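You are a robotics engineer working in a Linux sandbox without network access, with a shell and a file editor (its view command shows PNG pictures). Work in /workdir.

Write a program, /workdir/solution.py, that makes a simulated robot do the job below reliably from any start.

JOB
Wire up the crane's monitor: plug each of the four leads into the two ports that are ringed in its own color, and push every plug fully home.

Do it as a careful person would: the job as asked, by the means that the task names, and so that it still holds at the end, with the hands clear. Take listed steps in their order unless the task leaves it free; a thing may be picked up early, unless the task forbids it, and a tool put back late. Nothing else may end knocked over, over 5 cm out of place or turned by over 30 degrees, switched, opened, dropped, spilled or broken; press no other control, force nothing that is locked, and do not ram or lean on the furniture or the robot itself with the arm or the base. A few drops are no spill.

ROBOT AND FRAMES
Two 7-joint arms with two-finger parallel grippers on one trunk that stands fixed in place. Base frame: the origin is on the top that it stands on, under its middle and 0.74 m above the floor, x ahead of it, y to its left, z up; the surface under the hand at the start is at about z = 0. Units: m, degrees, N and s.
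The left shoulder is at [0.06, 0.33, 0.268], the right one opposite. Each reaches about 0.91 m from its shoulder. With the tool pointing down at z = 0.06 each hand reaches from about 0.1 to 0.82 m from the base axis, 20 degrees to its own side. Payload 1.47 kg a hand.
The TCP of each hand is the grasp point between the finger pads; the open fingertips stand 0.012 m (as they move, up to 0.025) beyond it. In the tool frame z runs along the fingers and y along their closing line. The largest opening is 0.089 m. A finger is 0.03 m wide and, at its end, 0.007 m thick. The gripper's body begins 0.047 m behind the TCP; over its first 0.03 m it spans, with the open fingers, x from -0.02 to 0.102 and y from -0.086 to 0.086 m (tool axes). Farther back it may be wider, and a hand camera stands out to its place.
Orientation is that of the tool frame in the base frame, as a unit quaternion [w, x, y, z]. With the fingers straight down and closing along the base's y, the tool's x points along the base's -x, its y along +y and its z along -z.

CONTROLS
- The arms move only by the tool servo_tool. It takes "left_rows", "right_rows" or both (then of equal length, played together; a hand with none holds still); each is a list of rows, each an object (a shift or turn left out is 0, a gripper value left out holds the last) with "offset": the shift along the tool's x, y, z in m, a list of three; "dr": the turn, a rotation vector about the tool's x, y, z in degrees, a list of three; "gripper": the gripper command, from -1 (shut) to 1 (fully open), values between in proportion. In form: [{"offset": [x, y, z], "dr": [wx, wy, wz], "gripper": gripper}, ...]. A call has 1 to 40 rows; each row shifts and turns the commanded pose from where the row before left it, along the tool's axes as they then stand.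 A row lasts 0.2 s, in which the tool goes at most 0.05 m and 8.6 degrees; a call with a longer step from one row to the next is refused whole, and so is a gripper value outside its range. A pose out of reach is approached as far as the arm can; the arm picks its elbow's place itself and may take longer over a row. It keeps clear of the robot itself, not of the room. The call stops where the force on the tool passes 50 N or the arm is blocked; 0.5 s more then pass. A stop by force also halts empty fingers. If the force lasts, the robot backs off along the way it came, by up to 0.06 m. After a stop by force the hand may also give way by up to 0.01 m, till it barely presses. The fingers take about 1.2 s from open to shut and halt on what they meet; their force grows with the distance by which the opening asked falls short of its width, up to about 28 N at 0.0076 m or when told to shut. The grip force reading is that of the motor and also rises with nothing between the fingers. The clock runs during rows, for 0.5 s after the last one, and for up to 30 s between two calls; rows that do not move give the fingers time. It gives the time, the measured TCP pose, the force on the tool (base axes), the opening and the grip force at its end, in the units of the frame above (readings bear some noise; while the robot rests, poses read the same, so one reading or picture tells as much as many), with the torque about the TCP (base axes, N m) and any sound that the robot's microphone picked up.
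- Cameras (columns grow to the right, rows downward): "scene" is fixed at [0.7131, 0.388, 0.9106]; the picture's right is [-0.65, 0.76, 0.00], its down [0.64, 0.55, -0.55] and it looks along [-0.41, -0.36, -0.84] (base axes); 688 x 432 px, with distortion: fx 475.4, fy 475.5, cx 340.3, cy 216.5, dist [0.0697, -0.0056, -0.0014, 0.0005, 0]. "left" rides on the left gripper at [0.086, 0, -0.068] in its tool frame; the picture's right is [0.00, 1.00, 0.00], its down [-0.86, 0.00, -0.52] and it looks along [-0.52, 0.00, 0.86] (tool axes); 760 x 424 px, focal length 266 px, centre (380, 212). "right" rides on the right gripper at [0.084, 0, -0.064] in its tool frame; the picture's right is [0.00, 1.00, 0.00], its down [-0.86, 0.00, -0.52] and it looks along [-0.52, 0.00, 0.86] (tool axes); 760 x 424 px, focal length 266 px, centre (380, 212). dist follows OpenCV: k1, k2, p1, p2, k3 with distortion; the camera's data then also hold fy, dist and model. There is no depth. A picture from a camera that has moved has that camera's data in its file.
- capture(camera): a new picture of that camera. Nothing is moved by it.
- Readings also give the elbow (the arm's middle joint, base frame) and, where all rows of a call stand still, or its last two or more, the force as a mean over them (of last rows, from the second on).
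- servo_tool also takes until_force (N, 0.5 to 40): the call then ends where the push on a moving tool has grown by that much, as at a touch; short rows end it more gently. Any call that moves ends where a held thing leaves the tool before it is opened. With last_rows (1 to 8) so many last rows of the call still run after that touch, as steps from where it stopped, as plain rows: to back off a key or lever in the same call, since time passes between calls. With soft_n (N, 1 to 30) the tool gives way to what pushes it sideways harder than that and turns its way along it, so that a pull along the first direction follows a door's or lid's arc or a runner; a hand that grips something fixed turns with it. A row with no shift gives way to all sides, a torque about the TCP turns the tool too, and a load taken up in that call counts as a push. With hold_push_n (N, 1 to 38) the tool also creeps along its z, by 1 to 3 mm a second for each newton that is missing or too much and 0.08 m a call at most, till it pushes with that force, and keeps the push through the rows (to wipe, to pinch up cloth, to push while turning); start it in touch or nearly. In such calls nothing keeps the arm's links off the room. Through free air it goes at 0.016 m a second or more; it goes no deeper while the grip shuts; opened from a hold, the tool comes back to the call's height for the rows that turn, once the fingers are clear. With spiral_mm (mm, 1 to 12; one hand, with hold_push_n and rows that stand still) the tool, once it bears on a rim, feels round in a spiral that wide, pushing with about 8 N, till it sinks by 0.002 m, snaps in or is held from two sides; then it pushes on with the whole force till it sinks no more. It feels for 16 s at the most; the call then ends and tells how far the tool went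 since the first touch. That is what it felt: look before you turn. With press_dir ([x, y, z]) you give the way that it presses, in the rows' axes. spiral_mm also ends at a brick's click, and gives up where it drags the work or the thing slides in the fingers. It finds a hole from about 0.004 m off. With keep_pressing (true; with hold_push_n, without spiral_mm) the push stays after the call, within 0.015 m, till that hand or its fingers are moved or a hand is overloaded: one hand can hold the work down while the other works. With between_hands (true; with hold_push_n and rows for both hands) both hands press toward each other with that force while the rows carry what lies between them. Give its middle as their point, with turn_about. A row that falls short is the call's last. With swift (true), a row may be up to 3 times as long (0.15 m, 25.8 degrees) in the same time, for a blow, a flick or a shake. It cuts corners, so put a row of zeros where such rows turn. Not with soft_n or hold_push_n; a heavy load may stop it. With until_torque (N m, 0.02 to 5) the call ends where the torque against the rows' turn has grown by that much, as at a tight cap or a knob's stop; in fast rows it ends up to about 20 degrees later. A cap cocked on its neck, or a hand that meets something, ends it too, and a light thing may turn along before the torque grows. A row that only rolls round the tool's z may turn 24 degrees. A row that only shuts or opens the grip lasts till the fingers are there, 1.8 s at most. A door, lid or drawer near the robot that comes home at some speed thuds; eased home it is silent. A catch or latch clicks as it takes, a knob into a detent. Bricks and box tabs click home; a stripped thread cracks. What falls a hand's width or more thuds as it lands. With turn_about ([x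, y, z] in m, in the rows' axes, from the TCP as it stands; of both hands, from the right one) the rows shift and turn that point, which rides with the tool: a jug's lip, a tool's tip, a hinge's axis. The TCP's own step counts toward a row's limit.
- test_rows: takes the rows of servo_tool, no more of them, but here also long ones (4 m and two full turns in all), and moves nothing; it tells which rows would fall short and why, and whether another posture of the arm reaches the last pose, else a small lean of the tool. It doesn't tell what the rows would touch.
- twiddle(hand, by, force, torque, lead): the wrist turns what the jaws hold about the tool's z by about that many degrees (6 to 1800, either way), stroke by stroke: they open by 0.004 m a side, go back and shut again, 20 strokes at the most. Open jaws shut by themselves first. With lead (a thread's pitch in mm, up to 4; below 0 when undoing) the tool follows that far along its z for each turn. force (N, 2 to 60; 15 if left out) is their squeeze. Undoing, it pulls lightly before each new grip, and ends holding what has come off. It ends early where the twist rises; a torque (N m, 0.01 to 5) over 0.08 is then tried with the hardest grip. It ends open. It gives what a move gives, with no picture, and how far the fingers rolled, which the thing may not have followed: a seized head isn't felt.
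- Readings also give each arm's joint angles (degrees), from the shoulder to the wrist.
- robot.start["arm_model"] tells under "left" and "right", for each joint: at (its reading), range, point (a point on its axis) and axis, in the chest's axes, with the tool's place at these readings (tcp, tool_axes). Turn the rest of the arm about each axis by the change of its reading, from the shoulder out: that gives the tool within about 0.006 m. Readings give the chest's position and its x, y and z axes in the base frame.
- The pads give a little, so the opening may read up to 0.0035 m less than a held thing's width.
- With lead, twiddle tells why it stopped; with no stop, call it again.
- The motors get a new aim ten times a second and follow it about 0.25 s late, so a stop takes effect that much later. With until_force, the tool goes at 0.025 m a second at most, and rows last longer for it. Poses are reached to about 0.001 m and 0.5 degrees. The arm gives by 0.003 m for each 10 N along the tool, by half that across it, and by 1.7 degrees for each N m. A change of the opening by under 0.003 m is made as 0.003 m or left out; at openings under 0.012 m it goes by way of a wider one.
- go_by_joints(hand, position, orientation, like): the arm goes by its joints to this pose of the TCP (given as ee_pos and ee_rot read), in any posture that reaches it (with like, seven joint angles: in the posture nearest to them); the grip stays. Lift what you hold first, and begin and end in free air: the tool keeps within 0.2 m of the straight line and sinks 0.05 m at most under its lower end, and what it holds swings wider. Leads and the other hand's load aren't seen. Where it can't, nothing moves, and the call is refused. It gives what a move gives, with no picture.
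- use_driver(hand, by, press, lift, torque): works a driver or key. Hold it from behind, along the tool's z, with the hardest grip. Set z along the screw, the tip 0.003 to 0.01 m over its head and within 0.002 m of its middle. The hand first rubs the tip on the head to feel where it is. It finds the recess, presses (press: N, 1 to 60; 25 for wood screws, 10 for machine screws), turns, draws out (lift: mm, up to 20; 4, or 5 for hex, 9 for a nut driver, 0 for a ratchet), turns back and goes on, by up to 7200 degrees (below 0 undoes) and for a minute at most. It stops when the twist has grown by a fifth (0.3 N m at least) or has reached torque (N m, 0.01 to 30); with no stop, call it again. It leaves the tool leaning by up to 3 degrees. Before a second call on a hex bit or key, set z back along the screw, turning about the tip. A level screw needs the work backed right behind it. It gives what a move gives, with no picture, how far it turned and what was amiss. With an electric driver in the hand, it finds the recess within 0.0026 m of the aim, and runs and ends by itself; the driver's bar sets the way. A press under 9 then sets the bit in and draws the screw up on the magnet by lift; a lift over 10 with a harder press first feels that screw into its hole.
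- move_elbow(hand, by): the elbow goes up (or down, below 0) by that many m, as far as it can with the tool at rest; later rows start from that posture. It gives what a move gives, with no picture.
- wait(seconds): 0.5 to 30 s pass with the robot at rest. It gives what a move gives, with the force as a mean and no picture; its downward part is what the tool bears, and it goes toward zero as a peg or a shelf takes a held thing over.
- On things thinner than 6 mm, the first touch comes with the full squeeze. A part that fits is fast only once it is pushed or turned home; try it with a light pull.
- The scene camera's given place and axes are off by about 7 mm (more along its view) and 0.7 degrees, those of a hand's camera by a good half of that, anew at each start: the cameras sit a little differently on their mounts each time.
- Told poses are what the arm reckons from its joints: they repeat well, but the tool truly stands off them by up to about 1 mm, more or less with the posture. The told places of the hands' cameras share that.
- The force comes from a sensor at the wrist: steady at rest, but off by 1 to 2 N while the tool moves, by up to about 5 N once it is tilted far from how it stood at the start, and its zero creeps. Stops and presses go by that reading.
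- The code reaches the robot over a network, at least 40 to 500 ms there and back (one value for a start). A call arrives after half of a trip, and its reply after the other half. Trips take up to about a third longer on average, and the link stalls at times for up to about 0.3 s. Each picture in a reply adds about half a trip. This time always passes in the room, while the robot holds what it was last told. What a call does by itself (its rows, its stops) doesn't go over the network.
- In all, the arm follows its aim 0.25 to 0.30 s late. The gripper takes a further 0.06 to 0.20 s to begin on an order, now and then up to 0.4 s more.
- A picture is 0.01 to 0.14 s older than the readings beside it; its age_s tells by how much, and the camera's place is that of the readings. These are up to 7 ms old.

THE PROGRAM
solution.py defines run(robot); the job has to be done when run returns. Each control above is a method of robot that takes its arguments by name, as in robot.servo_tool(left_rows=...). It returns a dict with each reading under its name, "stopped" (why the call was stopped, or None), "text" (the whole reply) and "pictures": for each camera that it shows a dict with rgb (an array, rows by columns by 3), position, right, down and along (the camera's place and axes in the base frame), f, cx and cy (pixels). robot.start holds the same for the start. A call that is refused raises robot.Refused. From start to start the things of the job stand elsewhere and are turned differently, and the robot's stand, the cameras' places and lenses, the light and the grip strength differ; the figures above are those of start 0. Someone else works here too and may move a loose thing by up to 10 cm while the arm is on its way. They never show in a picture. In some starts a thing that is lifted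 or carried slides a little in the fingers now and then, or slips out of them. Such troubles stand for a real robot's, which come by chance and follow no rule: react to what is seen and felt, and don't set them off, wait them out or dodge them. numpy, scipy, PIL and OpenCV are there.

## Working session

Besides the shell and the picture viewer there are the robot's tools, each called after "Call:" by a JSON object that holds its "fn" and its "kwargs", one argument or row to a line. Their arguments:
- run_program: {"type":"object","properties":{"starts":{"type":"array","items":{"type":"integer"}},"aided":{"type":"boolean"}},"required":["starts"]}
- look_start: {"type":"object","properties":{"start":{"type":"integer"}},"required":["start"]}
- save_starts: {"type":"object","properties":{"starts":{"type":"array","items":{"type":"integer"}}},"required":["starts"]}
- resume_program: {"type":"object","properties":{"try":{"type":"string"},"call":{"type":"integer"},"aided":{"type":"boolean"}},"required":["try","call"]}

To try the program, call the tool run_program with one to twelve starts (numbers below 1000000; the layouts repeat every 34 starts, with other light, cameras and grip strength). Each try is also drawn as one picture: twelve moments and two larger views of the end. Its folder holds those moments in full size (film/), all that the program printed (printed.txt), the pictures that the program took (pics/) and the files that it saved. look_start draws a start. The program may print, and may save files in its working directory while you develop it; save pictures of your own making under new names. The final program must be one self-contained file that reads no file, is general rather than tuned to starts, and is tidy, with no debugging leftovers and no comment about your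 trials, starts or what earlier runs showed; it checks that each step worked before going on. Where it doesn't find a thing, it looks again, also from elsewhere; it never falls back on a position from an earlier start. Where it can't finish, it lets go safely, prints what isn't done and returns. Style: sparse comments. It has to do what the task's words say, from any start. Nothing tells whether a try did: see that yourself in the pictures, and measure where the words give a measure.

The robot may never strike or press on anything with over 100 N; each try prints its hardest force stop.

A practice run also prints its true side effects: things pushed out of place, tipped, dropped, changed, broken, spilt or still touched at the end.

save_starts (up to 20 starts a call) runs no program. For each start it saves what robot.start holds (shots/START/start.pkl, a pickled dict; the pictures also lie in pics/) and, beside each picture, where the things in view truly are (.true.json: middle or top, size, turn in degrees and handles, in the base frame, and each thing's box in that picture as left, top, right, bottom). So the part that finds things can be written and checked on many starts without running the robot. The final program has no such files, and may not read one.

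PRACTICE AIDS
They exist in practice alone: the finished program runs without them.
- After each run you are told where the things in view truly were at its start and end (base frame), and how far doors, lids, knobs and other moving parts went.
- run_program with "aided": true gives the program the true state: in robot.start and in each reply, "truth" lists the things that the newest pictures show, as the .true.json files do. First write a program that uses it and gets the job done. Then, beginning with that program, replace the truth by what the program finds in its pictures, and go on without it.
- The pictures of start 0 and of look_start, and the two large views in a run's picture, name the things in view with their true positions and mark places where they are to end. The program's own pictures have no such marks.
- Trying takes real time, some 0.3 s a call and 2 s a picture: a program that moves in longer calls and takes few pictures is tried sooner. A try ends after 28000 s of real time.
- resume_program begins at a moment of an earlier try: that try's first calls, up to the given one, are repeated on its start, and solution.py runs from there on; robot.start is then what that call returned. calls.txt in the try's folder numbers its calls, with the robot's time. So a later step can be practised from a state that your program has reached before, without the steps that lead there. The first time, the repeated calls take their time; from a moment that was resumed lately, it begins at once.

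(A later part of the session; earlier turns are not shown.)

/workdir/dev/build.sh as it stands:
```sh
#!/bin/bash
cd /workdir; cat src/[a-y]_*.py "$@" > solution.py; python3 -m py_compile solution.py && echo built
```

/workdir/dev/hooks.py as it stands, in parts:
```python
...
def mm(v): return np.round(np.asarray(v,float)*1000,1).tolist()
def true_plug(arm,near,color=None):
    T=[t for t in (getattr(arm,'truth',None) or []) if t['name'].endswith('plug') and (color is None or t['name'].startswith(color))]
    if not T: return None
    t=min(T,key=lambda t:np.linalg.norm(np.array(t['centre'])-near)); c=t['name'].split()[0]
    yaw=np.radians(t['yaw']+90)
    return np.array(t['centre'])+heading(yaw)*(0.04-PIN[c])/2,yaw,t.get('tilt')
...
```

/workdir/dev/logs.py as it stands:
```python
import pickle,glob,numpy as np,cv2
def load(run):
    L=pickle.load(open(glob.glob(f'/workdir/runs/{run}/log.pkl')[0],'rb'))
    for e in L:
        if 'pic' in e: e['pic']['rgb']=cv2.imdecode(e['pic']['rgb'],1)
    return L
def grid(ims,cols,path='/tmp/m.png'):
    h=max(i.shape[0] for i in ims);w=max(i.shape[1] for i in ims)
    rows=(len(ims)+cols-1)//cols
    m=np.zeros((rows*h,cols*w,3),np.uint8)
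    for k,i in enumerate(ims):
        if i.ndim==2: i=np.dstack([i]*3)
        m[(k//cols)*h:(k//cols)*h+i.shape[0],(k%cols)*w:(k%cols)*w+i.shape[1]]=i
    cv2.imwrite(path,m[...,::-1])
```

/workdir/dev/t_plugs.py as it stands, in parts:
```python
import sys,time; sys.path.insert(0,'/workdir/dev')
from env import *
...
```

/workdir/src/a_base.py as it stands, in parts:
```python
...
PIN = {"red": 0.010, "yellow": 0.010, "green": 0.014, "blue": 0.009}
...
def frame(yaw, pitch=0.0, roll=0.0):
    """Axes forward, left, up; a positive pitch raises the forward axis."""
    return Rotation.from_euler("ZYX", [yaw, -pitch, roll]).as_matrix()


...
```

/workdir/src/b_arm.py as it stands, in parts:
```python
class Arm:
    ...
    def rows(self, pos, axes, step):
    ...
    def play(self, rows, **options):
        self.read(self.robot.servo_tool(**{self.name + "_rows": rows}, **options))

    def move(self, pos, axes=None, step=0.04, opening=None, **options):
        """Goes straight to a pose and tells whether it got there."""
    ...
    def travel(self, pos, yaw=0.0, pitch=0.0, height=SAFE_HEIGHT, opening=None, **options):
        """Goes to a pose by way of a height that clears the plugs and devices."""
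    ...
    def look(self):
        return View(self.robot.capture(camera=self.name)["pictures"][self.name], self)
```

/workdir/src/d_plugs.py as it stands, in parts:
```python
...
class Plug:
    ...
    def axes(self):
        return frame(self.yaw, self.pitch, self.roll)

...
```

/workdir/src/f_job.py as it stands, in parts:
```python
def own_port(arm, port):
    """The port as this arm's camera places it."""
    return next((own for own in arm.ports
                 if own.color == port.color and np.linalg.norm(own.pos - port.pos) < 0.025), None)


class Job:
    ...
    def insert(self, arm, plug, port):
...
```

```bash
cd /workdir && head -52 runs/008_start0/printed.txt | cut -c1-190; echo; head -60 runs/008_start1/printed.txt | cut -c1-190
```

```text
[29/26] choice b(0.40,-0.06,-4) g(0.39,-0.29,16) y(0.40,0.39,-1) r(0.39,0.20,-13) r(0.34,-0.02,-13) g(0.37,-0.21,17) y(0.40,0.31,-2) b(0.39,-0.15,-4)
   -> right green [394.4, -288.9] port -0.276 back 0.019 turn 0.00 open 0.032 cost 0.0
[32/28] lying [394.6, -288.2, 5.7] yaw 16.7 pitch 0.4 sup 1.00 err [2.3, 0.6, -0.3] 0.7 tilt 90
[34/28] touch table 0.3 stop True
[36/29] gripped w 0.012 offset [18.4, -0.0, -20.3] true offset [15.5, 0.5, -20.0] tilt 90 at [391.4, -288.2, 6.0]
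[39/30] standoff w 0.012 port [451.3, -273.9, 46.0] -0.4 lag [-26.5, 0.2, -0.1] true offset [15.6, 0.7, -20.3] tilt 90 at [422.0, -273.0, 46.0]
[40/30] first [-11.4, -1.1, -0.6] F [-1.7, -1.8, -1.4] stop False []
[41/30] push [1.9, -1.6, -1.9] F [1.3, 0.2, -4.9] stop True ['heard: snap']
[43/31] released true [450.0, -275.2, 45.0] -1.0 tilt 91
[49/35] choice y(0.40,0.39,-1) b(0.40,-0.06,-3) r(0.39,0.20,-13) r(0.34,-0.02,-13) y(0.40,0.31,-1) g(0.38,-0.20,20) b(0.39,-0.15,-2)
   -> left blue [400.4, -63.4] port 0.104 back 0.019 turn 0.00 open 0.041 cost 0.0
[51/37] lying [400.0, -66.1, 4.0] yaw -5.2 pitch 0.8 sup 1.00 err [0.6, -0.7, -2.0] -0.2 tilt 90
[53/37] touch table 0.0 stop True
[55/38] gripped w 0.0207 offset [20.0, -0.0, -21.0] true offset [19.4, -0.7, -19.0] tilt 90 at [399.4, -65.4, 6.0]
[58/39] standoff w 0.0207 port [450.3, 104.4, 44.4] -0.1 lag [-21.6, 0.5, 0.1] true offset [19.8, 0.1, -19.4] tilt 90 at [428.5, 105.0, 46.0]
[59/39] first [-8.9, 0.0, -0.4] F [-0.9, -1.4, -4.0] stop True []
[60/39] push [0.8, 0.5, -0.8] F [-1.3, -0.3, -0.9] stop True ['heard: snap']
[62/40] released true [449.5, 105.0, 45.0] 0.0 tilt 89
[69/44] choice y(0.40,0.39,-2) r(0.39,0.20,-13) r(0.34,-0.02,-13) y(0.40,0.31,-0) g(0.38,-0.20,22) b(0.39,-0.15,-51)
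   -> right red [338.5, -23.1] port -0.016 back 0.019 turn 0.00 open 0.032 cost 0.0
[72/46] lying [339.6, -23.2, 5.2] yaw -12.8 pitch 0.5 sup 0.95 err [2.6, 1.8, -0.8] 0.2 tilt 90
[74/46] touch table 0.5 stop True
[76/47] gripped w 0.012 offset [21.2, -0.0, -20.5] true offset [18.7, -0.5, -19.7] tilt 90 at [337.6, -20.4, 6.0]
[79/48] standoff w 0.012 port [451.7, -14.0, 46.0] -0.1 lag [-22.1, -1.0, -0.3] true offset [18.6, -0.3, -19.2] tilt 90 at [427.0, -15.0, 47.0]
[80/48] first [-8.3, -1.3, -1.2] F [0.2, -0.1, -0.8] stop True []
[81/48] push [1.1, -1.2, -1.7] F [-21.1, -6.2, 7.7] stop False ['heard: snap']
[83/49] released true [450.0, -15.0, 45.0] 0.0 tilt 89
[88/53] choice y(0.40,0.39,-2) r(0.39,0.20,-13) y(0.40,0.31,-0) g(0.38,-0.20,21) b(0.38,-0.14,-51)
   -> right blue [382.9, -137.5] port -0.076 back 0.019 turn 0.00 open 0.041 cost 0.1
[91/55] lying [383.0, -139.0, 5.0] yaw -54.0 pitch 0.5 sup 0.85 err [0.7, 1.9, -1.0] -0.0 tilt 90
[93/55] touch table 0.5 stop True
[95/56] gripped w 0.0207 offset [18.7, -0.0, -20.5] true offset [17.6, -0.2, -19.5] tilt 90 at [383.1, -137.5, 6.0]
[98/57] standoff w 0.0213 port [451.6, -74.0, 46.0] 0.0 lag [-20.9, -0.4, -0.1] true offset [17.6, 0.5, -19.4] tilt 90 at [429.5, -74.0, 47.0]
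[99/57] first [-8.7, -0.5, -1.5] F [-0.1, 0.2, -1.0] stop True []
[100/57] push [-0.1, -1.1, -1.2] F [-22.2, -3.2, 4.7] stop False ['heard: snap']
[102/58] released true [449.5, -75.0, 46.0] 0.0 tilt 88
[107/62] choice y(0.40,0.39,-1) r(0.39,0.20,-13) y(0.40,0.31,-1) g(0.38,-0.20,20)
   -> right green [379.4, -196.7] port -0.136 back 0.019 turn 0.00 open 0.032 cost 0.0
[110/64] lying [380.3, -196.4, 6.5] yaw 20.8 pitch 0.3 sup 0.99 err [2.4, 0.4, 0.5] 0.8 tilt 90
[112/64] touch table 0.4 stop True
[114/65] gripped w 0.0117 offset [18.8, -0.0, -19.3] true offset [17.1, -0.1, -19.8] tilt 90 at [378.1, -195.3, 6.0]
[117/66] standoff w 0.0117 port [451.5, -133.9, 46.0] 0.1 lag [-26.9, -0.8, 0.3] true offset [17.1, 0.7, -19.7] tilt 90 at [423.0, -134.0, 46.0]
[118/66] first [-11.4, -1.2, -0.2] F [-1.9, -2.2, 0.4] stop False []
[119/66] push [1.3, -1.5, -0.5] F [-1.0, -0.4, -0.4] stop True ['heard: snap']
[121/67] released true [450.0, -135.0, 45.0] 0.0 tilt 90
[127/71] choice y(0.40,0.39,-3) r(0.39,0.20,-13) y(0.40,0.31,-2)
   -> left yellow [396.0, 310.9] port 0.164 back 0.019 turn 0.00 open 0.032 cost 0.0
[129/73] lying [395.3, 310.9, 6.2] yaw -1.6 pitch -0.1 sup 0.98 err [-0.7, 0.4, 0.2] 0.4 tilt 90
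[131/73] touch table 0.4 stop True
[133/74] gripped w 0.012 offset [17.7, -0.0, -19.5] true offset [18.3, -0.5, -19.7] tilt 90 at [396.0, 312.7, 6.0]
[136/75] standoff w 0.012 port [450.3, 164.4, 44.4] -0.2 lag [-21.9, 0.5, -0.5] true offset [18.2, -0.0, -19.5] tilt 90 at [429.0, 165.0, 44.0]
[137/75] first [-10.5, 0.7, 0.1] F [-1.2, 0.9, 1.7] stop True []

[29/26] choice r(0.42,0.27,-0) r(0.42,0.04,-1) y(0.43,0.53,-2) g(0.44,-0.24,11) g(0.43,-0.16,12) y(0.42,0.45,-3) b(0.37,-0.10,-10) b(0.38,-0.01,-11)
   -> left red [415.1, 42.6] port 0.085 back 0.019 turn 0.00 open 0.032 cost 0.0
[31/28] lying [416.0, 42.5, 4.1] yaw -0.8 pitch 0.5 sup 1.00 err [-0.0, -0.2, -1.9] 0.2 tilt 90
[33/28] touch table 0.3 stop True
[35/29] gripped w 0.0122 offset [20.1, -0.0, -21.4] true offset [20.1, -0.0, -19.5] tilt 90 at [416.0, 43.7, 6.0]
[38/30] standoff w 0.0122 port [449.9, 85.0, 43.4] -0.0 lag [-23.1, 0.3, -0.2] true offset [20.3, 0.7, -19.6] tilt 90 at [427.0, 86.0, 45.0]
[39/30] first [-8.6, -0.5, -0.3] F [-2.8, -1.7, 0.9] stop False []
[40/30] push [0.4, -0.5, -0.4] F [-20.9, 3.9, 9.5] stop False ['heard: snap']
[42/31] released true [450.0, 85.0, 45.0] 0.0 tilt 90
[49/35] choice r(0.42,0.27,0) y(0.43,0.53,-2) g(0.44,-0.24,13) g(0.43,-0.16,12) y(0.42,0.45,-2) b(0.37,-0.10,-9) b(0.38,-0.01,-13)
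   -> left yellow [429.3, 529.0] port 0.380 back 0.019 turn 0.00 open 0.032 cost 0.0
[51/37] lying [430.5, 529.1, 3.1] yaw -3.5 pitch 0.1 sup 0.97 err [0.6, 0.2, -2.9] 0.5 tilt 90
[53/37] touch table 0.3 stop True
[55/38] gripped w 0.0122 offset [18.6, 0.0, -22.8] true offset [18.0, 0.2, -19.9] tilt 90 at [430.0, 529.2, 6.0]
[58/39] standoff w 0.0122 port [449.6, 379.7, 43.9] -0.7 lag [-23.1, -0.7, -0.6] true offset [18.1, 0.7, -20.1] tilt 90 at [426.0, 379.7, 46.0]
[59/39] first [-7.5, -0.3, -1.6] F [-2.7, 1.1, -1.5] stop False []
[60/39] push [1.9, -0.5, -1.8] F [-1.5, 0.1, 0.0] stop True ['heard: snap']
[62/40] released true [450.0, 380.0, 45.0] 0.0 tilt 90
[69/44] choice r(0.42,0.27,0) g(0.44,-0.24,11) g(0.43,-0.16,12) y(0.41,0.45,48) b(0.37,-0.10,-10) b(0.38,-0.01,-9)
   -> left blue [382.0, -10.4] port 0.205 back 0.019 turn 0.00 open 0.041 cost 0.0
[71/46] lying [381.3, -8.4, 4.3] yaw -10.6 pitch 0.6 sup 1.00 err [-1.0, 0.1, -1.7] -0.6 tilt 90
[73/46] touch table 0.5 stop True
[75/47] gripped w 0.0208 offset [19.7, 0.0, -21.0] true offset [20.7, -0.3, -19.3] tilt 90 at [382.2, -9.0, 6.0]
[78/48] standoff w 0.0208 port [449.7, 204.9, 43.7] -0.1 lag [-21.0, 1.2, 0.2] true offset [20.6, 0.1, -18.9] tilt 90 at [429.5, 206.0, 46.0]
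[79/48] first [-7.7, 0.1, -0.3] F [-5.4, -0.4, 1.1] stop False []
[80/48] push [0.4, -0.6, -1.3] F [-25.5, 1.1, 12.2] stop False ['heard: snap']
[82/49] released true [450.5, 205.0, 45.0] 0.0 tilt 90
[88/53] choice r(0.42,0.27,0) g(0.43,-0.16,12) g(0.44,-0.24,10) y(0.41,0.45,48) b(0.36,-0.07,-63)
   -> left blue [357.9, -69.7] port 0.025 back 0.019 turn 0.00 open 0.041 cost 0.1
[90/55] lying [358.4, -71.7, 2.0] yaw -63.5 pitch 0.2 sup 0.92 err [1.0, -0.1, -4.0] -0.5 tilt 90
[92/55] touch table 0.1 stop True
[94/56] gripped w 0.0208 offset [19.1, -0.0, -23.3] true offset [17.7, 0.7, -19.3] tilt 90 at [358.8, -69.9, 6.0]
[97/57] standoff w 0.0211 port [450.0, 24.8, 43.4] -0.1 lag [-21.6, 0.0, 0.3] true offset [18.2, 0.1, -19.0] tilt 90 at [427.5, 25.0, 48.0]
[98/57] first [-7.6, -0.2, -1.7] F [-0.1, 0.2, -1.3] stop True []
[99/57] push [1.3, -0.8, -1.5] F [-18.7, 3.7, 2.1] stop False ['heard: snap']
[101/58] released true [449.5, 25.0, 46.0] 0.0 tilt 88
[107/62] choice r(0.42,0.27,0) g(0.44,-0.24,11) g(0.43,-0.16,10) y(0.41,0.45,47)
   -> right green [427.5, -159.9] port -0.035 back 0.019 turn 0.00 open 0.032 cost 0.0
[116/67] choice r(0.42,0.27,0) g(0.44,-0.24,12) g(0.43,-0.16,13) y(0.41,0.45,48)
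   -> right green [427.5, -159.6] port -0.035 back 0.019 turn 0.00 open 0.032 cost 0.0
[119/69] lying [426.5, -159.8, 7.1] yaw 10.8 pitch 0.3 sup 0.99 err [-0.7, -2.5, 1.1] -1.2 tilt 90
[121/69] touch table 0.3 stop True
[123/70] gripped w 0.0122 offset [19.3, -0.0, -18.5] true offset [19.7, 0.1, -19.5] tilt 90 at [426.8, -159.5, 6.0]
[126/71] standoff w 0.0122 port [450.6, -37.3, 44.9] -0.1 lag [-25.2, -0.4, -1.3] true offset [20.0, 1.0, -19.0] tilt 90 at [426.0, -37.0, 43.0]
[127/71] first [-14.9, -0.3, -1.7] F [-1.0, 0.1, -0.1] stop True []
[128/71] push [-13.4, 0.5, -3.8] F [-0.8, -0.1, 0.0] stop True []
[129/71] push [-12.7, 1.1, -4.1] F [-1.9, 0.0, -0.8] stop True []
[130/71] push [-12.3, 0.9, -3.6] F [-3.0, -0.2, 0.3] stop True []
[134/72] released true [378.8, -28.5, 6.0] 25.0 tilt 90
[140/76] choice r(0.42,0.27,-0) g(0.43,-0.22,-20) y(0.41,0.45,48) g(0.38,-0.03,24)
   -> right green [377.1, -28.6] port -0.035 back 0.019 turn 0.00 open 0.032 cost 0.0
[143/78] lying [379.1, -30.5, 6.4] yaw 24.7 pitch 0.4 sup 1.00 err [-0.6, -2.0, 0.4] -0.3 tilt 90
[145/78] touch table 0.1 stop True
[147/79] gripped w 0.0122 offset [18.8, -0.0, -19.2] true offset [19.4, -0.4, -19.6] tilt 90 at [379.8, -30.5, 6.0]
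[150/80] standoff w 0.0122 port [450.6, -37.3, 44.9] -0.1 lag [-26.5, -0.3, -0.4] true offset [18.7, 0.7, -19.7] tilt 90 at [424.0, -37.0, 44.0]
[151/80] first [-12.1, 1.7, 0.5] F [-3.4, 2.5, 0.2] stop False []
[152/80] push [0.1, 1.8, -0.1] F [-25.0, -2.2, 9.8] stop False ['heard: snap']
[154/81] released true [450.0, -35.0, 45.0] 0.0 tilt 91
[159/85] choice r(0.42,0.27,-0) g(0.43,-0.22,-29) y(0.41,0.45,48)
   -> right green [429.3, -219.9] port -0.175 back 0.019 turn 0.35 open 0.042 cost 2.1
```

View /workdir/runs/008_start1/film.png

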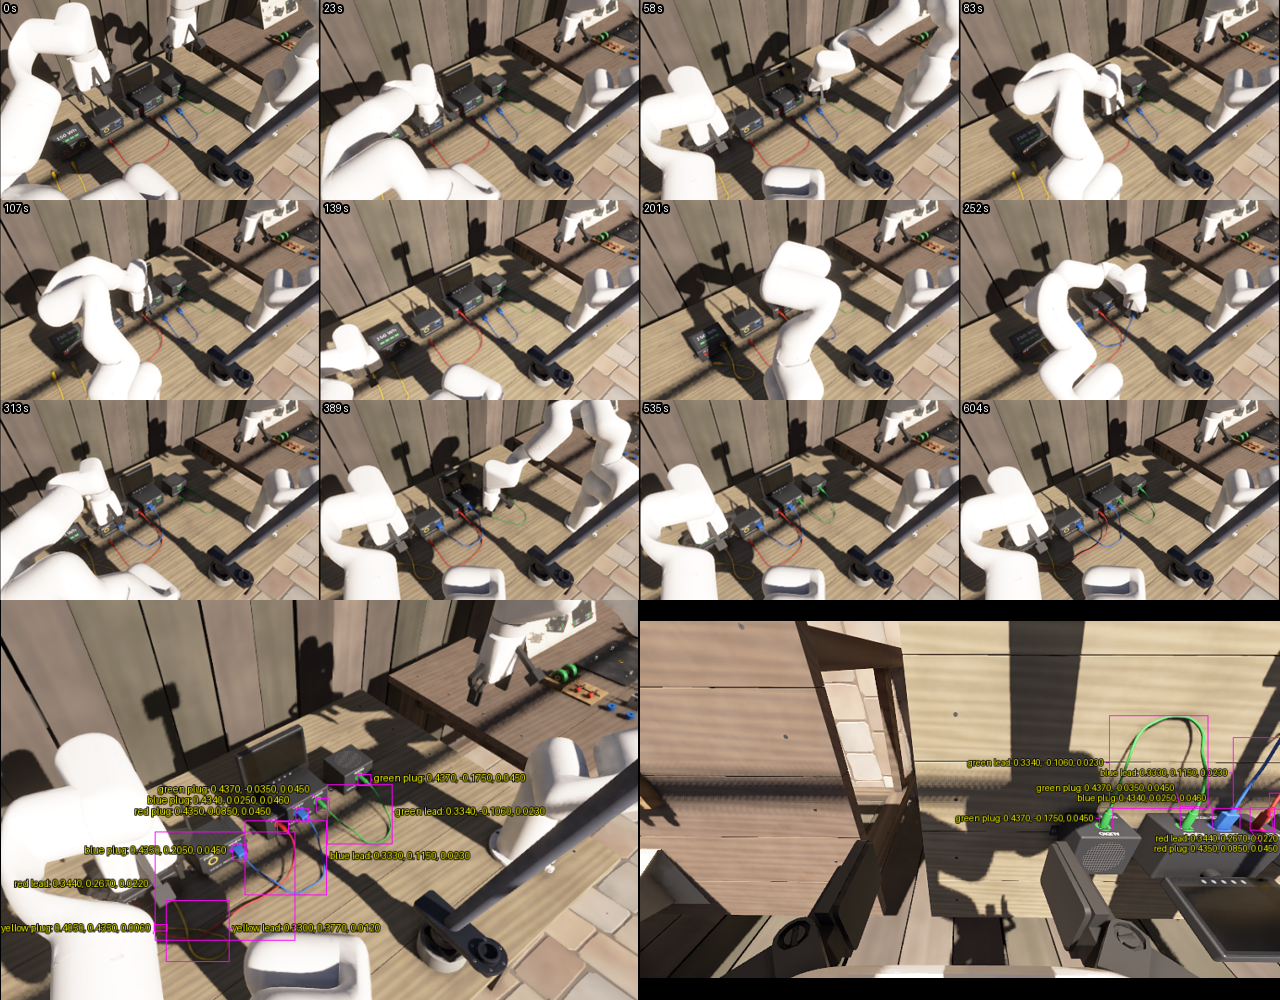

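```bash
cd /workdir && grep -v "servo_tool$\|capture$" runs/008_start1/calls.txt | head; sed -n 160,185p runs/008_start1/calls.txt; cat > dev/show.py <<'E'
import sys; sys.path.insert(0,'/workdir/dev')
from logs import *
L=load(sys.argv[1]); ims=[]
for a in sys.argv[2:]:
    crop=a.endswith('c'); a=a.rstrip('c')
    for i in (range(int(a.split('-')[0]),int(a.split('-')[1])+1) if '-' in a else [int(a)]):
        e=L[i]; im=e['pic']['rgb'].copy()
        if crop: im=cv2.resize(im[150:400,280:480],None,fx=1.6,fy=1.6,interpolation=cv2.INTER_CUBIC)
        cv2.putText(im,f"{i} {e['tag']} {e['hand'][0]} {np.round(e['pos'],3)}",(3,14),0,0.45,(255,0,255)); ims.append(im)
grid(ims,2 if max(i.shape[1] for i in ims)>400 else 5)
E
python3 dev/show.py 008_start1 61-62 110 112
```

```text
160 279.3 s servo_tool
161 281.6 s servo_tool
162 281.8 s capture
163 284.5 s servo_tool
164 286.0 s servo_tool
165 286.2 s capture
166 288.6 s servo_tool
167 288.9 s capture
168 291.5 s servo_tool
169 291.8 s capture
170 293.9 s servo_tool
171 296.5 s servo_tool
172 296.7 s capture
173 301.1 s servo_tool
174 302.6 s servo_tool
175 304.2 s servo_tool
176 304.4 s capture
177 307.0 s servo_tool
178 310.1 s servo_tool
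179 310.4 s capture
180 312.8 s servo_tool
181 313.0 s capture
182 315.6 s servo_tool
183 315.9 s capture
184 318.0 s servo_tool
185 320.6 s servo_toolTraceback (most recent call last):
  File "/workdir/dev/show.py", line 7, in <module>
    e=L[i]; im=e['pic']['rgb'].copy()
               ~^^^^^^^
KeyError: 'pic'
```

View /tmp/m.png

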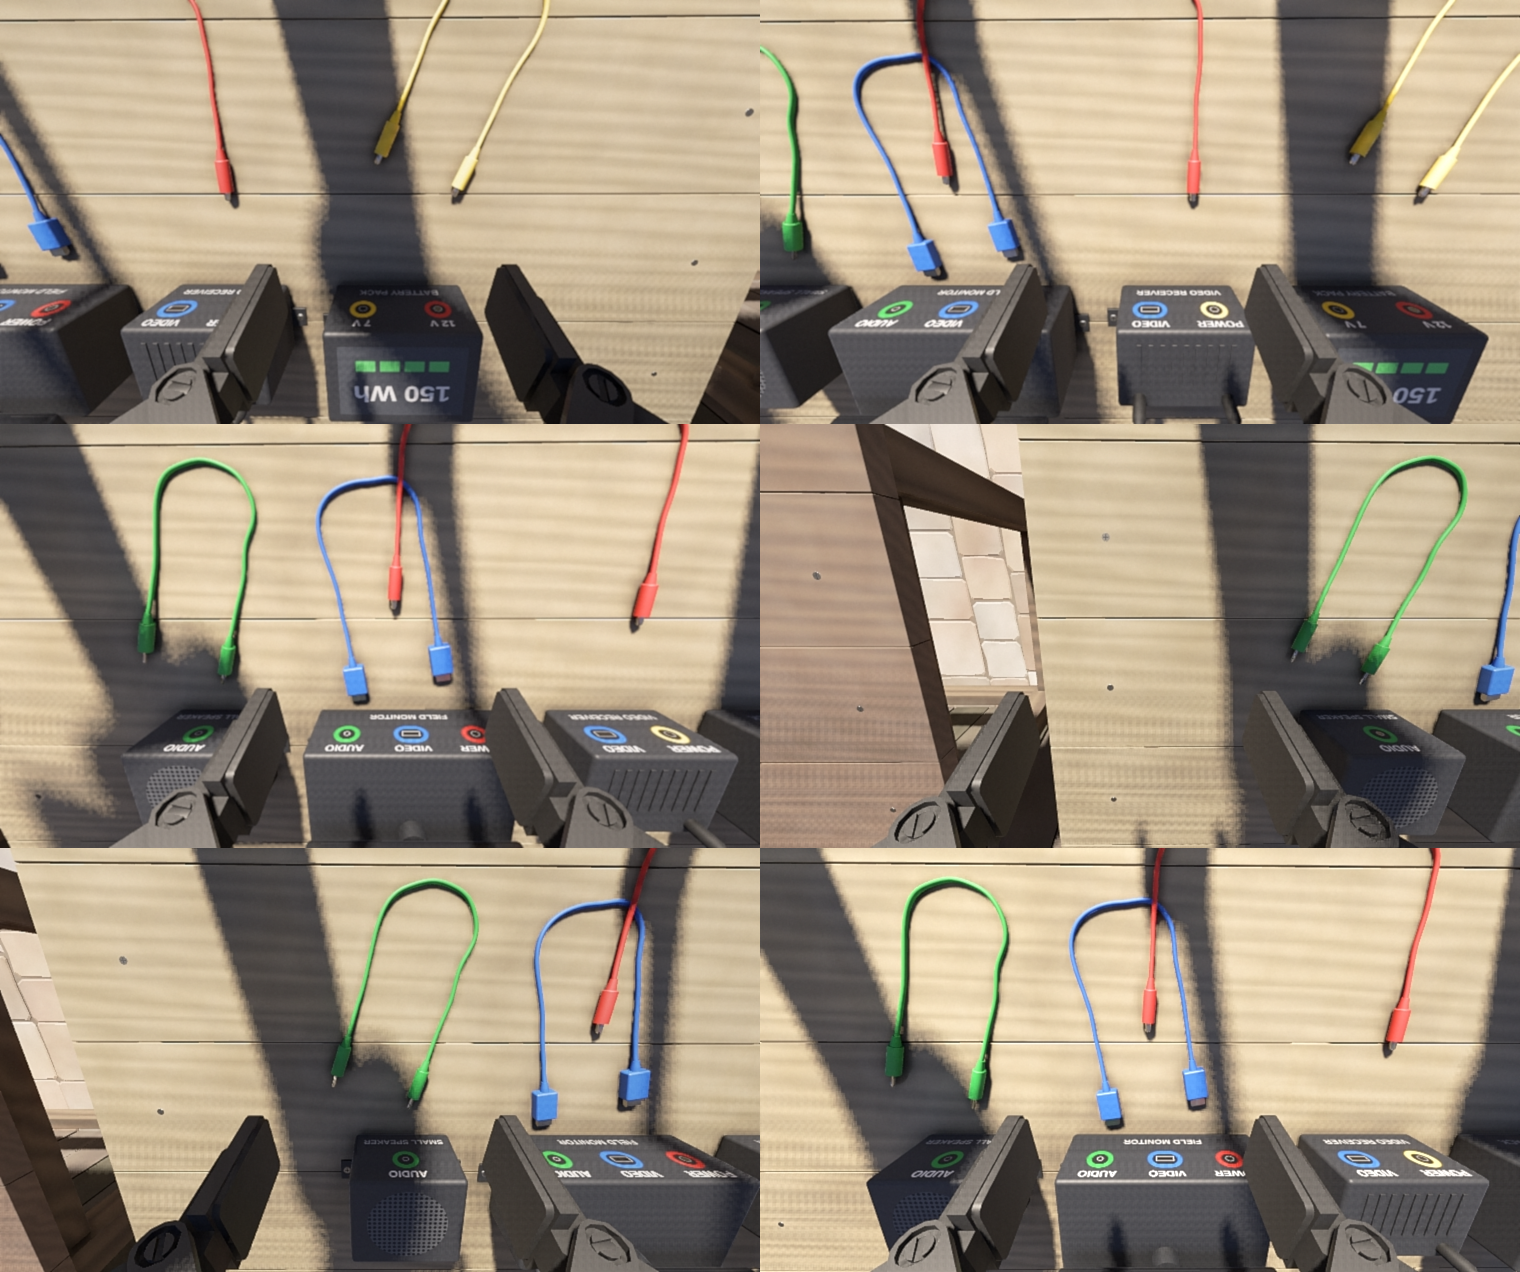

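```bash
cd /workdir && python3 dev/show.py 008_start1 62 67 109 111
```

```text
(no output)
```

View /tmp/m.png

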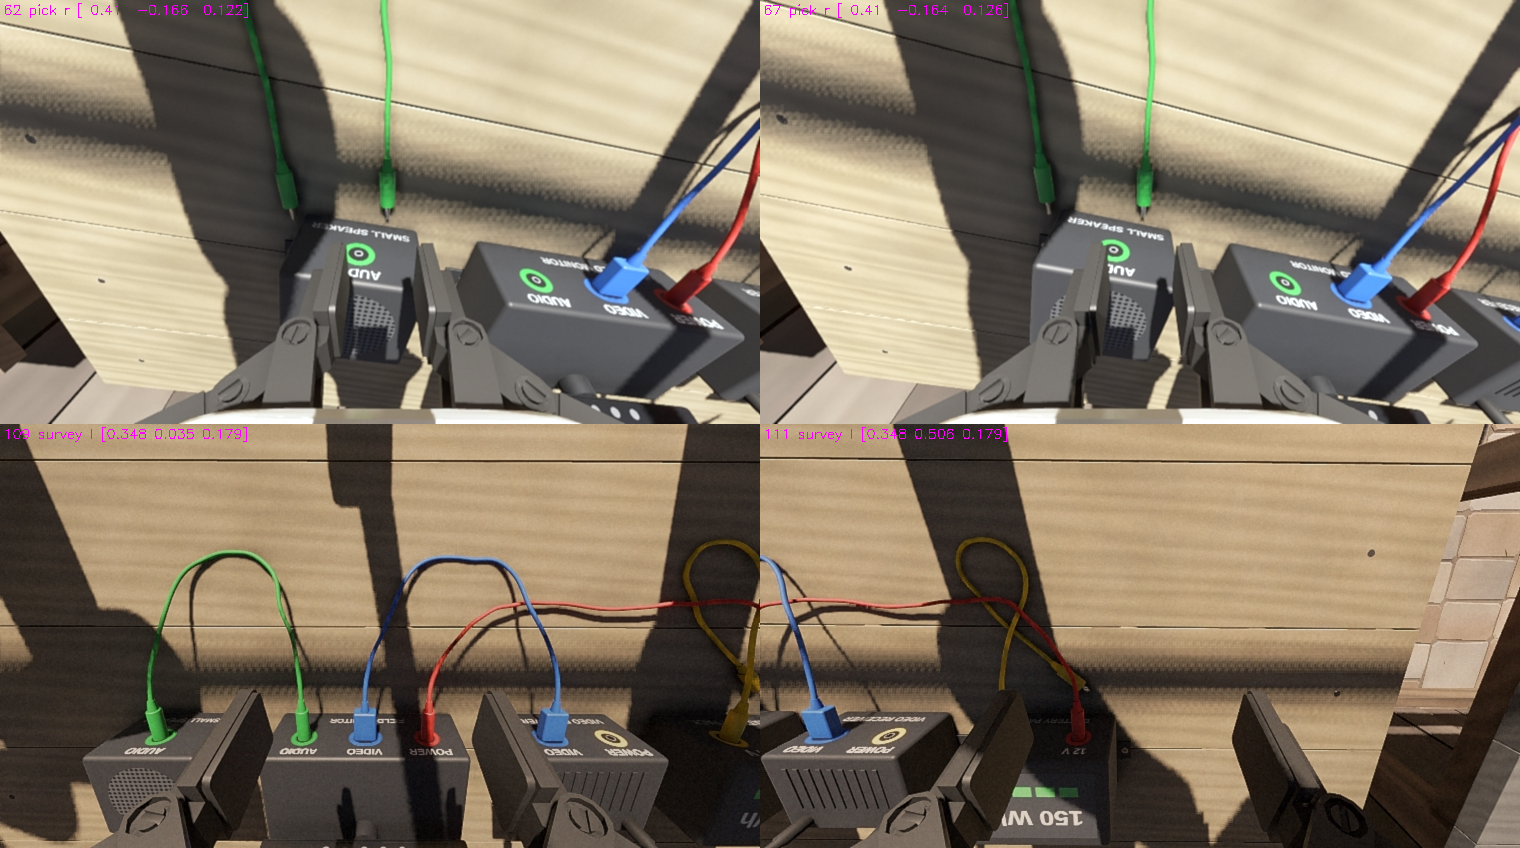

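```bash
cd /workdir && python3 dev/show.py 008_start0 28c 29c 37c 38c 46c 47c 73c 74c 75c 84c
```

```text
(no output)
```

View /tmp/m.png

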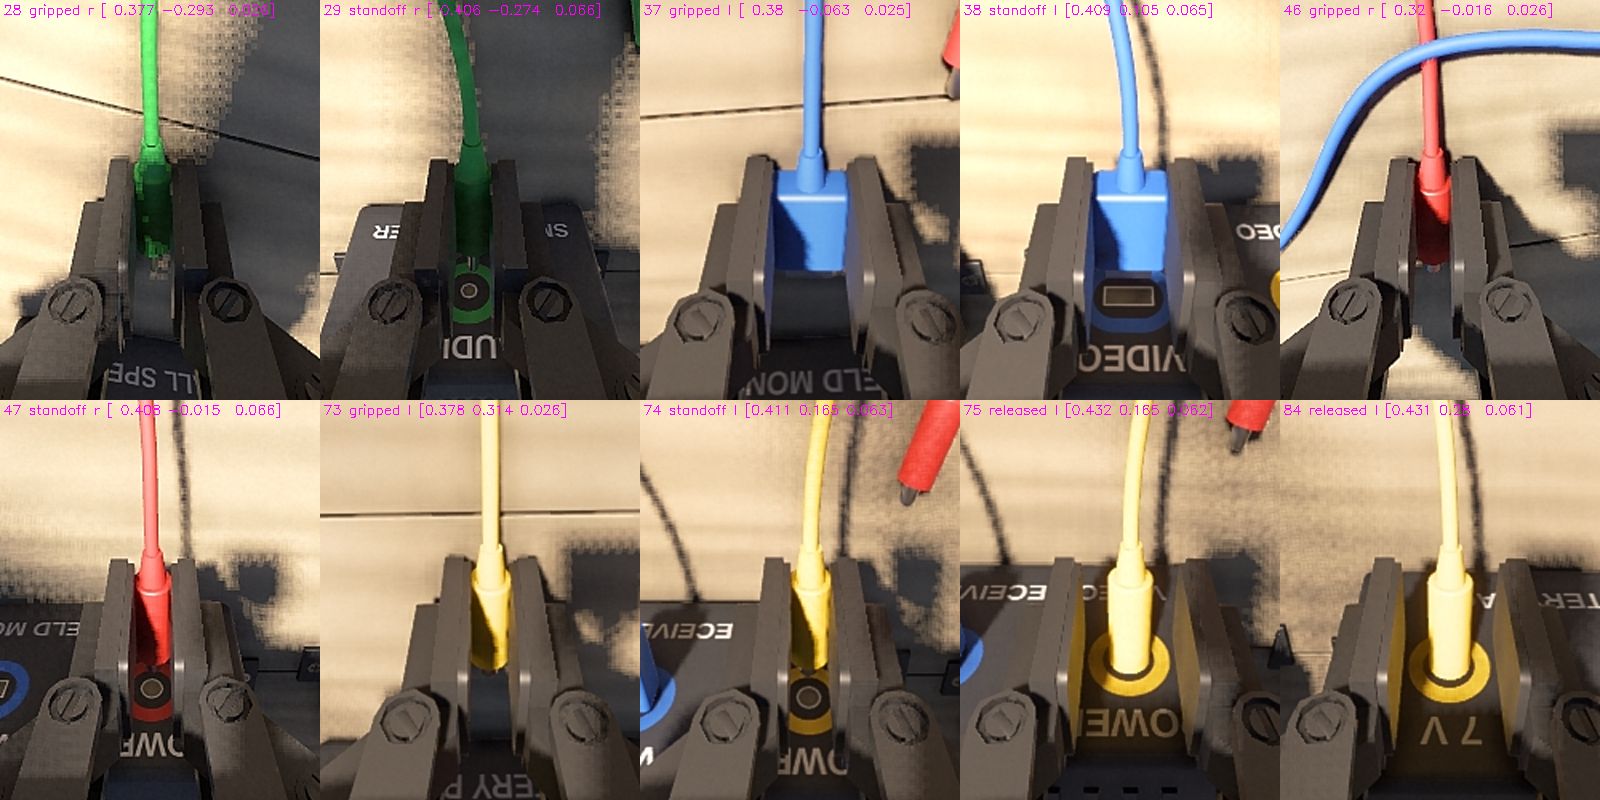

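```bash
cd /workdir && cat > dev/exp1.py <<'E'

SEEN=set()
def _ins(self,arm,plug,port):
    own=own_port(arm,port)
    hand=frame(np.arctan2(-arm.axes[1,0],-arm.axes[0,0]))
    offset=(plug.pos-arm.pos)@hand*[1,0,1]; offset[2]=0.006-arm.pos[2]
    home=own.pos-frame(own.yaw)@offset; home[2]=0.045-offset[2]
    pin=PIN[plug.color]
    arm.travel(home-own.inward*(pin+0.004),own.yaw,height=0.1,until_force=8)
    def rep(t):
        p=np.degrees(np.arcsin(-arm.axes[2,0]))
        print(plug.color[0],t,mm(arm.pos-home),f'p {p:.1f}',arm.force.tolist(),'STOP' if arm.stopped else '','SNAP' if 'snap' in arm.text else '')
    heard=''
    if plug.color not in SEEN:
        SEEN.add(plug.color)
        for k in range(30):
            d=-pin+k*0.0012
            arm.aim=(arm.aim[0],arm.aim[1]); 
            tgt=home+own.inward*d
            arm.play(arm.rows(tgt,arm.aim[1],0.01)+[{},{}]); arm.aim=(tgt,arm.aim[1]); heard+=arm.text
            rep(f'{d*1000:.0f}')
            if arm.force[0]<-24: break
    else:
        arm.move(arm.aim[0]+[0,0.003,-0.003 if len(self.bench.filled)%2 else 0.003])
        arm.move(arm.aim[0]+own.inward*0.008,step=0.001,until_force=3); rep('touch')
        arm.play([{}]*3,hold_push_n=18,spiral_mm=7,press_dir=[-1,0,0]); heard+=arm.text; rep('spiral')
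        print('   ',[l for l in arm.text.splitlines() if not l.startswith(('left','right','chest'))])
        arm.aim=(arm.pos,arm.aim[1])
    arm.look(); t=true_plug(arm,port.pos); print('   true',mm(t[0]),t[2])
    return 'snap' in heard
Job.insert=_ins
_t=trace
def trace(tag,arm,x=None):
    if tag=='released': _t(tag,arm,x)
E
dev/build.sh dev/hooks.py dev/exp1.py
```

```text
built
```

Call:
{"fn": "run_program", "kwargs": {
  "starts": [34],
  "aided": true
}}

```text
start 34: the program ran to its end; ended at 813 s after 448 calls; force stops 0; side effects: none; picture: runs/009_start34/film.png
truly, at the start (base frame, m): yellow lead middle [0.276, 0.354, 0.003]; yellow plug middle [0.383, 0.391, 0.006], turned -92.0 degrees; yellow plug middle [0.381, 0.311, 0.006], turned -92.0 degrees; red lead middle [0.23, 0.12, 0.002]; red plug middle [0.376, 0.203, 0.006], turned -103.0 degrees; red plug middle [0.322, -0.021, 0.006], turned -103.0 degrees; blue lead middle [0.27, -0.099, 0.003]; blue plug middle [0.384, -0.064, 0.006], turned -95.0 degrees; blue plug middle [0.376, -0.154, 0.006], turned -95.0 degrees; green lead middle [0.264, -0.286, 0.003]; green plug middle [0.357, -0.217, 0.006], turned -74.0 degrees; green plug middle [0.38, -0.293, 0.006], turned -74.0 degrees
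truly, at the end (base frame, m): yellow lead middle [0.276, 0.354, 0.003]; yellow plug middle [0.383, 0.391, 0.006], turned -92.0 degrees; yellow plug middle [0.381, 0.311, 0.006], turned -92.0 degrees; red lead middle [0.288, 0.098, 0.01]; red plug middle [0.376, 0.203, 0.006], turned -103.0 degrees; red plug middle [0.435, -0.015, 0.045], turned -90.0 degrees; blue lead middle [0.332, 0.015, 0.026]; blue plug middle [0.434, 0.105, 0.045], turned -90.0 degrees; blue plug middle [0.434, -0.075, 0.046], turned -90.0 degrees; green lead middle [0.307, -0.238, 0.014]; green plug middle [0.375, -0.135, 0.006], turned -62.0 degrees; green plug middle [0.437, -0.275, 0.045], turned -90.0 degrees
-0.8, -0.3, -0.7] STOP 
    ['time: 506.9', 'the right tool went since the first touch: [0.0106, -0.0012, -0.0009]', 'stopped in row 3 (right hand): it sank and bears again, or is held from two sides; the commanded pose is now the measured one']
   true [446.0, -135.0, 46.0] 88
[213/78] released true [386.5, -125.9, 6.0] 28.0 tilt 90
g touch [-14.3, 4.0, 2.5] p -0.1 [-0.3, -0.1, -0.9] STOP 
g spiral [-3.2, 1.9, 1.0] p -2.3 [-0.8, -0.3, -1.1] STOP 
    ['time: 565.6', 'the right tool went since the first touch: [0.0107, -0.0019, -0.0011]', 'stopped in row 3 (right hand): it sank and bears again, or is held from two sides; the commanded pose is now the measured one']
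   true [446.0, -135.0, 46.0] 88
[236/86] released true [387.6, -126.1, 6.0] 27.0 tilt 90
g touch [-14.2, 2.5, 2.4] p 0.0 [-0.5, -0.2, -0.9] STOP 
g spiral [-3.5, 2.0, 0.9] p -2.1 [-0.6, -0.2, -0.8] STOP 
    ['time: 623.4', 'the right tool went since the first touch: [0.0095, -0.0001, -0.0002]', 'stopped in row 3 (right hand): it sank and bears again, or is held from two sides; the commanded pose is now the measured one']
   true [446.0, -135.0, 46.0] 88
[259/94] released true [384.5, -127.9, 6.0] 28.0 tilt 90
g touch [-13.6, 2.5, 2.4] p -0.1 [-0.4, 0.0, -1.1] STOP 
g spiral [-3.3, 1.7, 1.1] p -2.3 [-0.8, -0.2, -0.9] STOP 
    ['time: 680.6', 'the right tool went since the first touch: [0.0097, -0.0003, -0.0005]', 'stopped in row 3 (right hand): it sank and bears again, or is held from two sides; the commanded pose is now the measured one']
   true [446.0, -135.0, 46.0] 88
[282/102] released true [386.5, -125.9, 6.0] 28.0 tilt 90
g touch [-14.6, 3.3, 2.1] p -0.2 [-0.4, 0.1, -0.7] STOP 
g spiral [-3.5, 2.1, 1.2] p -3.0 [-0.7, -0.4, -0.5] STOP 
    ['time: 739.3', 'the right tool went since the first touch: [0.011, -0.0016, -0.001]', 'stopped in row 3 (right hand): it sank and bears again, or is held from two sides; the commanded pose is now the measured one']
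   true [446.0, -135.0, 46.0] 87
[305/110] released true [386.5, -125.9, 6.0] 28.0 tilt 90
g touch [-13.8, 3.3, 3.3] p -0.1 [-0.6, 0.2, -0.8] STOP 
g spiral [-3.1, 1.3, 1.2] p -2.3 [-0.8, 0.2, -0.8] STOP 
    ['time: 799.9', 'the right tool went since the first touch: [0.0107, -0.0024, -0.0018]', 'stopped in row 3 (right hand): it sank and bears again, or is held from two sides; the commanded pose is now the measured one']
   true [446.0, -134.8, 46.0] 88
[328/118] released true [386.5, -127.9, 6.0] 28.0 tilt 90
FILLED 4 calls 330 pics 120
```

```bash
cd /workdir && head -78 runs/009_start34/printed.txt | cut -c1-150
```

```text
g -14 [-14.3, -1.2, -0.2] p -0.2 [-1.5, 0.5, 0.1]  
g -13 [-14.3, -1.2, -0.4] p -0.3 [-3.3, 0.6, 0.7]  
g -12 [-14.1, -0.8, -0.9] p -0.6 [-7.6, 0.7, 1.7]  
g -10 [-14.1, -0.8, -0.9] p -0.7 [-11.0, 0.7, 4.3]  
g -9 [-14.0, -0.5, -1.3] p -0.8 [-13.9, -0.2, 5.0]  
g -8 [-14.5, -0.4, -2.4] p -0.7 [-12.3, 0.8, 0.9]  
g -7 [-14.5, -0.5, -2.7] p -0.8 [-16.5, 0.8, 4.9]  
g -6 [-14.4, -0.6, -2.6] p -1.0 [-17.0, 1.7, 3.7]  
g -4 [-14.3, -0.4, -2.8] p -1.1 [-21.1, -0.3, 6.2]  
g -3 [-13.8, -0.5, -3.4] p -1.3 [-24.8, 0.5, 8.1]  
   true [436.0, -276.8, 42.0] 89
[53/30] released true [375.9, -278.6, 6.0] 6.0 tilt 90
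g touch [-15.0, 2.7, 2.5] p -0.0 [-0.8, 0.0, -0.1] STOP 
g spiral [0.2, 2.0, 0.9] p -3.3 [-1.7, -0.7, -0.2] STOP SNAP
    ['time: 180.7', 'the right tool went since the first touch: [0.0147, -0.0011, -0.0007]', 'heard: snap', 'stopped in row 3 (right hand): it sank an
   true [450.0, -275.0, 46.0] 87
[74/38] released true [450.0, -275.0, 45.0] 0.0 tilt 89
b -9 [-9.4, -0.2, -0.2] p 0.1 [-2.1, 0.2, 1.6]  
b -8 [-9.2, -0.0, -0.1] p 0.0 [-2.6, -0.6, 0.9]  
b -7 [-8.4, -0.0, -0.1] p -0.1 [-3.9, -0.2, 1.4]  
b -5 [-7.8, -0.1, -0.1] p -0.2 [-6.6, 0.5, 2.8]  
b -4 [-7.6, -0.1, -0.1] p -0.2 [-7.1, 0.6, 3.0]  
b -3 [-6.7, -0.1, 0.0] p -0.3 [-8.3, -0.4, 3.1]  
b -2 [-6.0, -0.2, 0.0] p -0.5 [-11.2, 0.6, 5.0]  
b -1 [-5.8, -0.2, 0.1] p -0.5 [-12.1, 0.6, 5.5]  
b 1 [-5.4, -0.4, 0.0] p -0.5 [-13.8, 1.3, 6.8]  
b 2 [-1.4, -0.3, -0.1] p -0.3 [-8.7, 0.1, 3.8]  SNAP
b 3 [-1.0, -0.3, -0.1] p -0.3 [-9.5, -0.1, 4.1]  
b 4 [-0.9, -0.3, -0.1] p -0.5 [-12.8, 0.8, 5.9]  
b 5 [-0.9, -0.4, -0.1] p -0.6 [-15.2, 1.9, 7.4]  
b 7 [-0.9, -0.5, 0.2] p -0.6 [-17.7, 1.4, 8.3]  
b 8 [-0.9, -0.5, 0.2] p -0.7 [-19.8, 2.1, 9.3]  
b 9 [-0.8, -0.6, 0.1] p -0.9 [-22.1, 1.2, 10.0]  
b 10 [-0.6, -0.6, 0.0] p -1.0 [-23.6, 1.8, 10.9]  
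b 11 [-0.4, -0.6, -0.2] p -1.1 [-25.5, 2.3, 11.8]  
   true [450.5, 105.0, 45.0] 90
[109/46] released true [449.5, 105.0, 45.0] 0.0 tilt 91
r -10 [-10.5, 0.6, -0.6] p -0.2 [-0.3, 0.2, -0.5]  
r -9 [-9.7, 1.2, -0.2] p -0.3 [-2.1, 1.5, 0.5]  
r -8 [-8.6, 1.3, -0.1] p -0.3 [-2.6, 1.4, 0.5]  
r -6 [-8.2, 1.3, -0.1] p -0.5 [-3.6, 1.1, 1.1]  
r -5 [-7.7, 1.3, 0.1] p -0.5 [-4.9, 1.0, 1.9]  
r -4 [-7.3, 1.3, 0.1] p -0.5 [-5.8, 0.8, 2.2]  
r -3 [-7.0, 1.2, 0.2] p -0.5 [-7.7, 0.7, 3.3]  
r -2 [-5.7, 1.1, 0.0] p -0.6 [-8.7, -0.1, 4.0]  
r -0 [-5.2, 1.1, 0.0] p -0.7 [-10.6, -0.9, 4.9]  
r 1 [-4.8, 1.4, 0.3] p -0.7 [-12.6, -0.8, 5.6]  
r 2 [-4.4, 1.4, 0.3] p -0.8 [-13.7, -1.0, 6.0]  
r 3 [-4.1, 1.2, 0.1] p -0.8 [-15.8, -1.4, 8.8]  
r 4 [-0.2, 1.5, -0.1] p -0.6 [-11.2, -1.0, 6.0]  SNAP
r 6 [-0.2, 1.5, 0.0] p -0.7 [-11.6, -1.0, 4.7]  
r 7 [-0.1, 1.5, 0.0] p -0.9 [-15.2, -1.0, 6.3]  
r 8 [0.0, 1.6, -0.2] p -1.0 [-18.8, -2.8, 9.8]  
r 9 [0.1, 1.6, -0.2] p -1.3 [-19.8, -2.2, 9.0]  
r 10 [0.2, 1.6, -0.3] p -1.3 [-21.6, -1.9, 9.4]  
r 12 [0.6, 1.5, -0.7] p -1.5 [-24.2, -3.5, 10.6]  
   true [450.0, -15.0, 45.0] 90
[147/54] released true [450.0, -15.0, 45.0] 0.0 tilt 91
b touch [-7.4, 2.9, -3.5] p -0.3 [-0.4, 0.3, -1.0] STOP 
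b spiral [1.5, 0.9, 0.6] p -1.8 [6.1, 1.5, -5.0] STOP SNAP
    ['time: 397.1', 'the right tool went since the first touch: [0.0089, -0.002, 0.0051]', 'heard: snap', 'stopped in row 3 (right hand): it sank and 
   true [449.5, -75.0, 46.0] 88
[168/62] released true [449.5, -75.0, 46.0] 0.0 tilt 88
g touch [-14.4, 3.4, 2.8] p 0.2 [-0.6, 0.2, -0.9] STOP 
g spiral [-3.7, 2.3, 1.1] p -2.1 [-0.8, 0.0, -0.5] STOP 
    ['time: 449.5', 'the right tool went since the first touch: [0.0104, -0.0006, -0.0007]', 'stopped in row 3 (right hand): it sank and bears again, 
   true [446.0, -135.0, 46.0] 88
[190/70] released true [386.6, -126.1, 6.0] 27.0 tilt 90
g touch [-14.1, 3.4, 2.8] p -0.1 [-0.4, 0.1, -0.7] STOP 
g spiral [-3.2, 2.2, 0.9] p -2.4 [-0.8, -0.3, -0.7] STOP 
    ['time: 506.9', 'the right tool went since the first touch: [0.0106, -0.0012, -0.0009]', 'stopped in row 3 (right hand): it sank and bears again, 
   true [446.0, -135.0, 46.0] 88
[213/78] released true [386.5, -125.9, 6.0] 28.0 tilt 90
g touch [-14.3, 4.0, 2.5] p -0.1 [-0.3, -0.1, -0.9] STOP 
g spiral [-3.2, 1.9, 1.0] p -2.3 [-0.8, -0.3, -1.1] STOP 
    ['time: 565.6', 'the right tool went since the first touch: [0.0107, -0.0019, -0.0011]', 'stopped in row 3 (right hand): it sank and bears again, 
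   true [446.0, -135.0, 46.0] 88
[236/86] released true [387.6, -126.1, 6.0] 27.0 tilt 90
```

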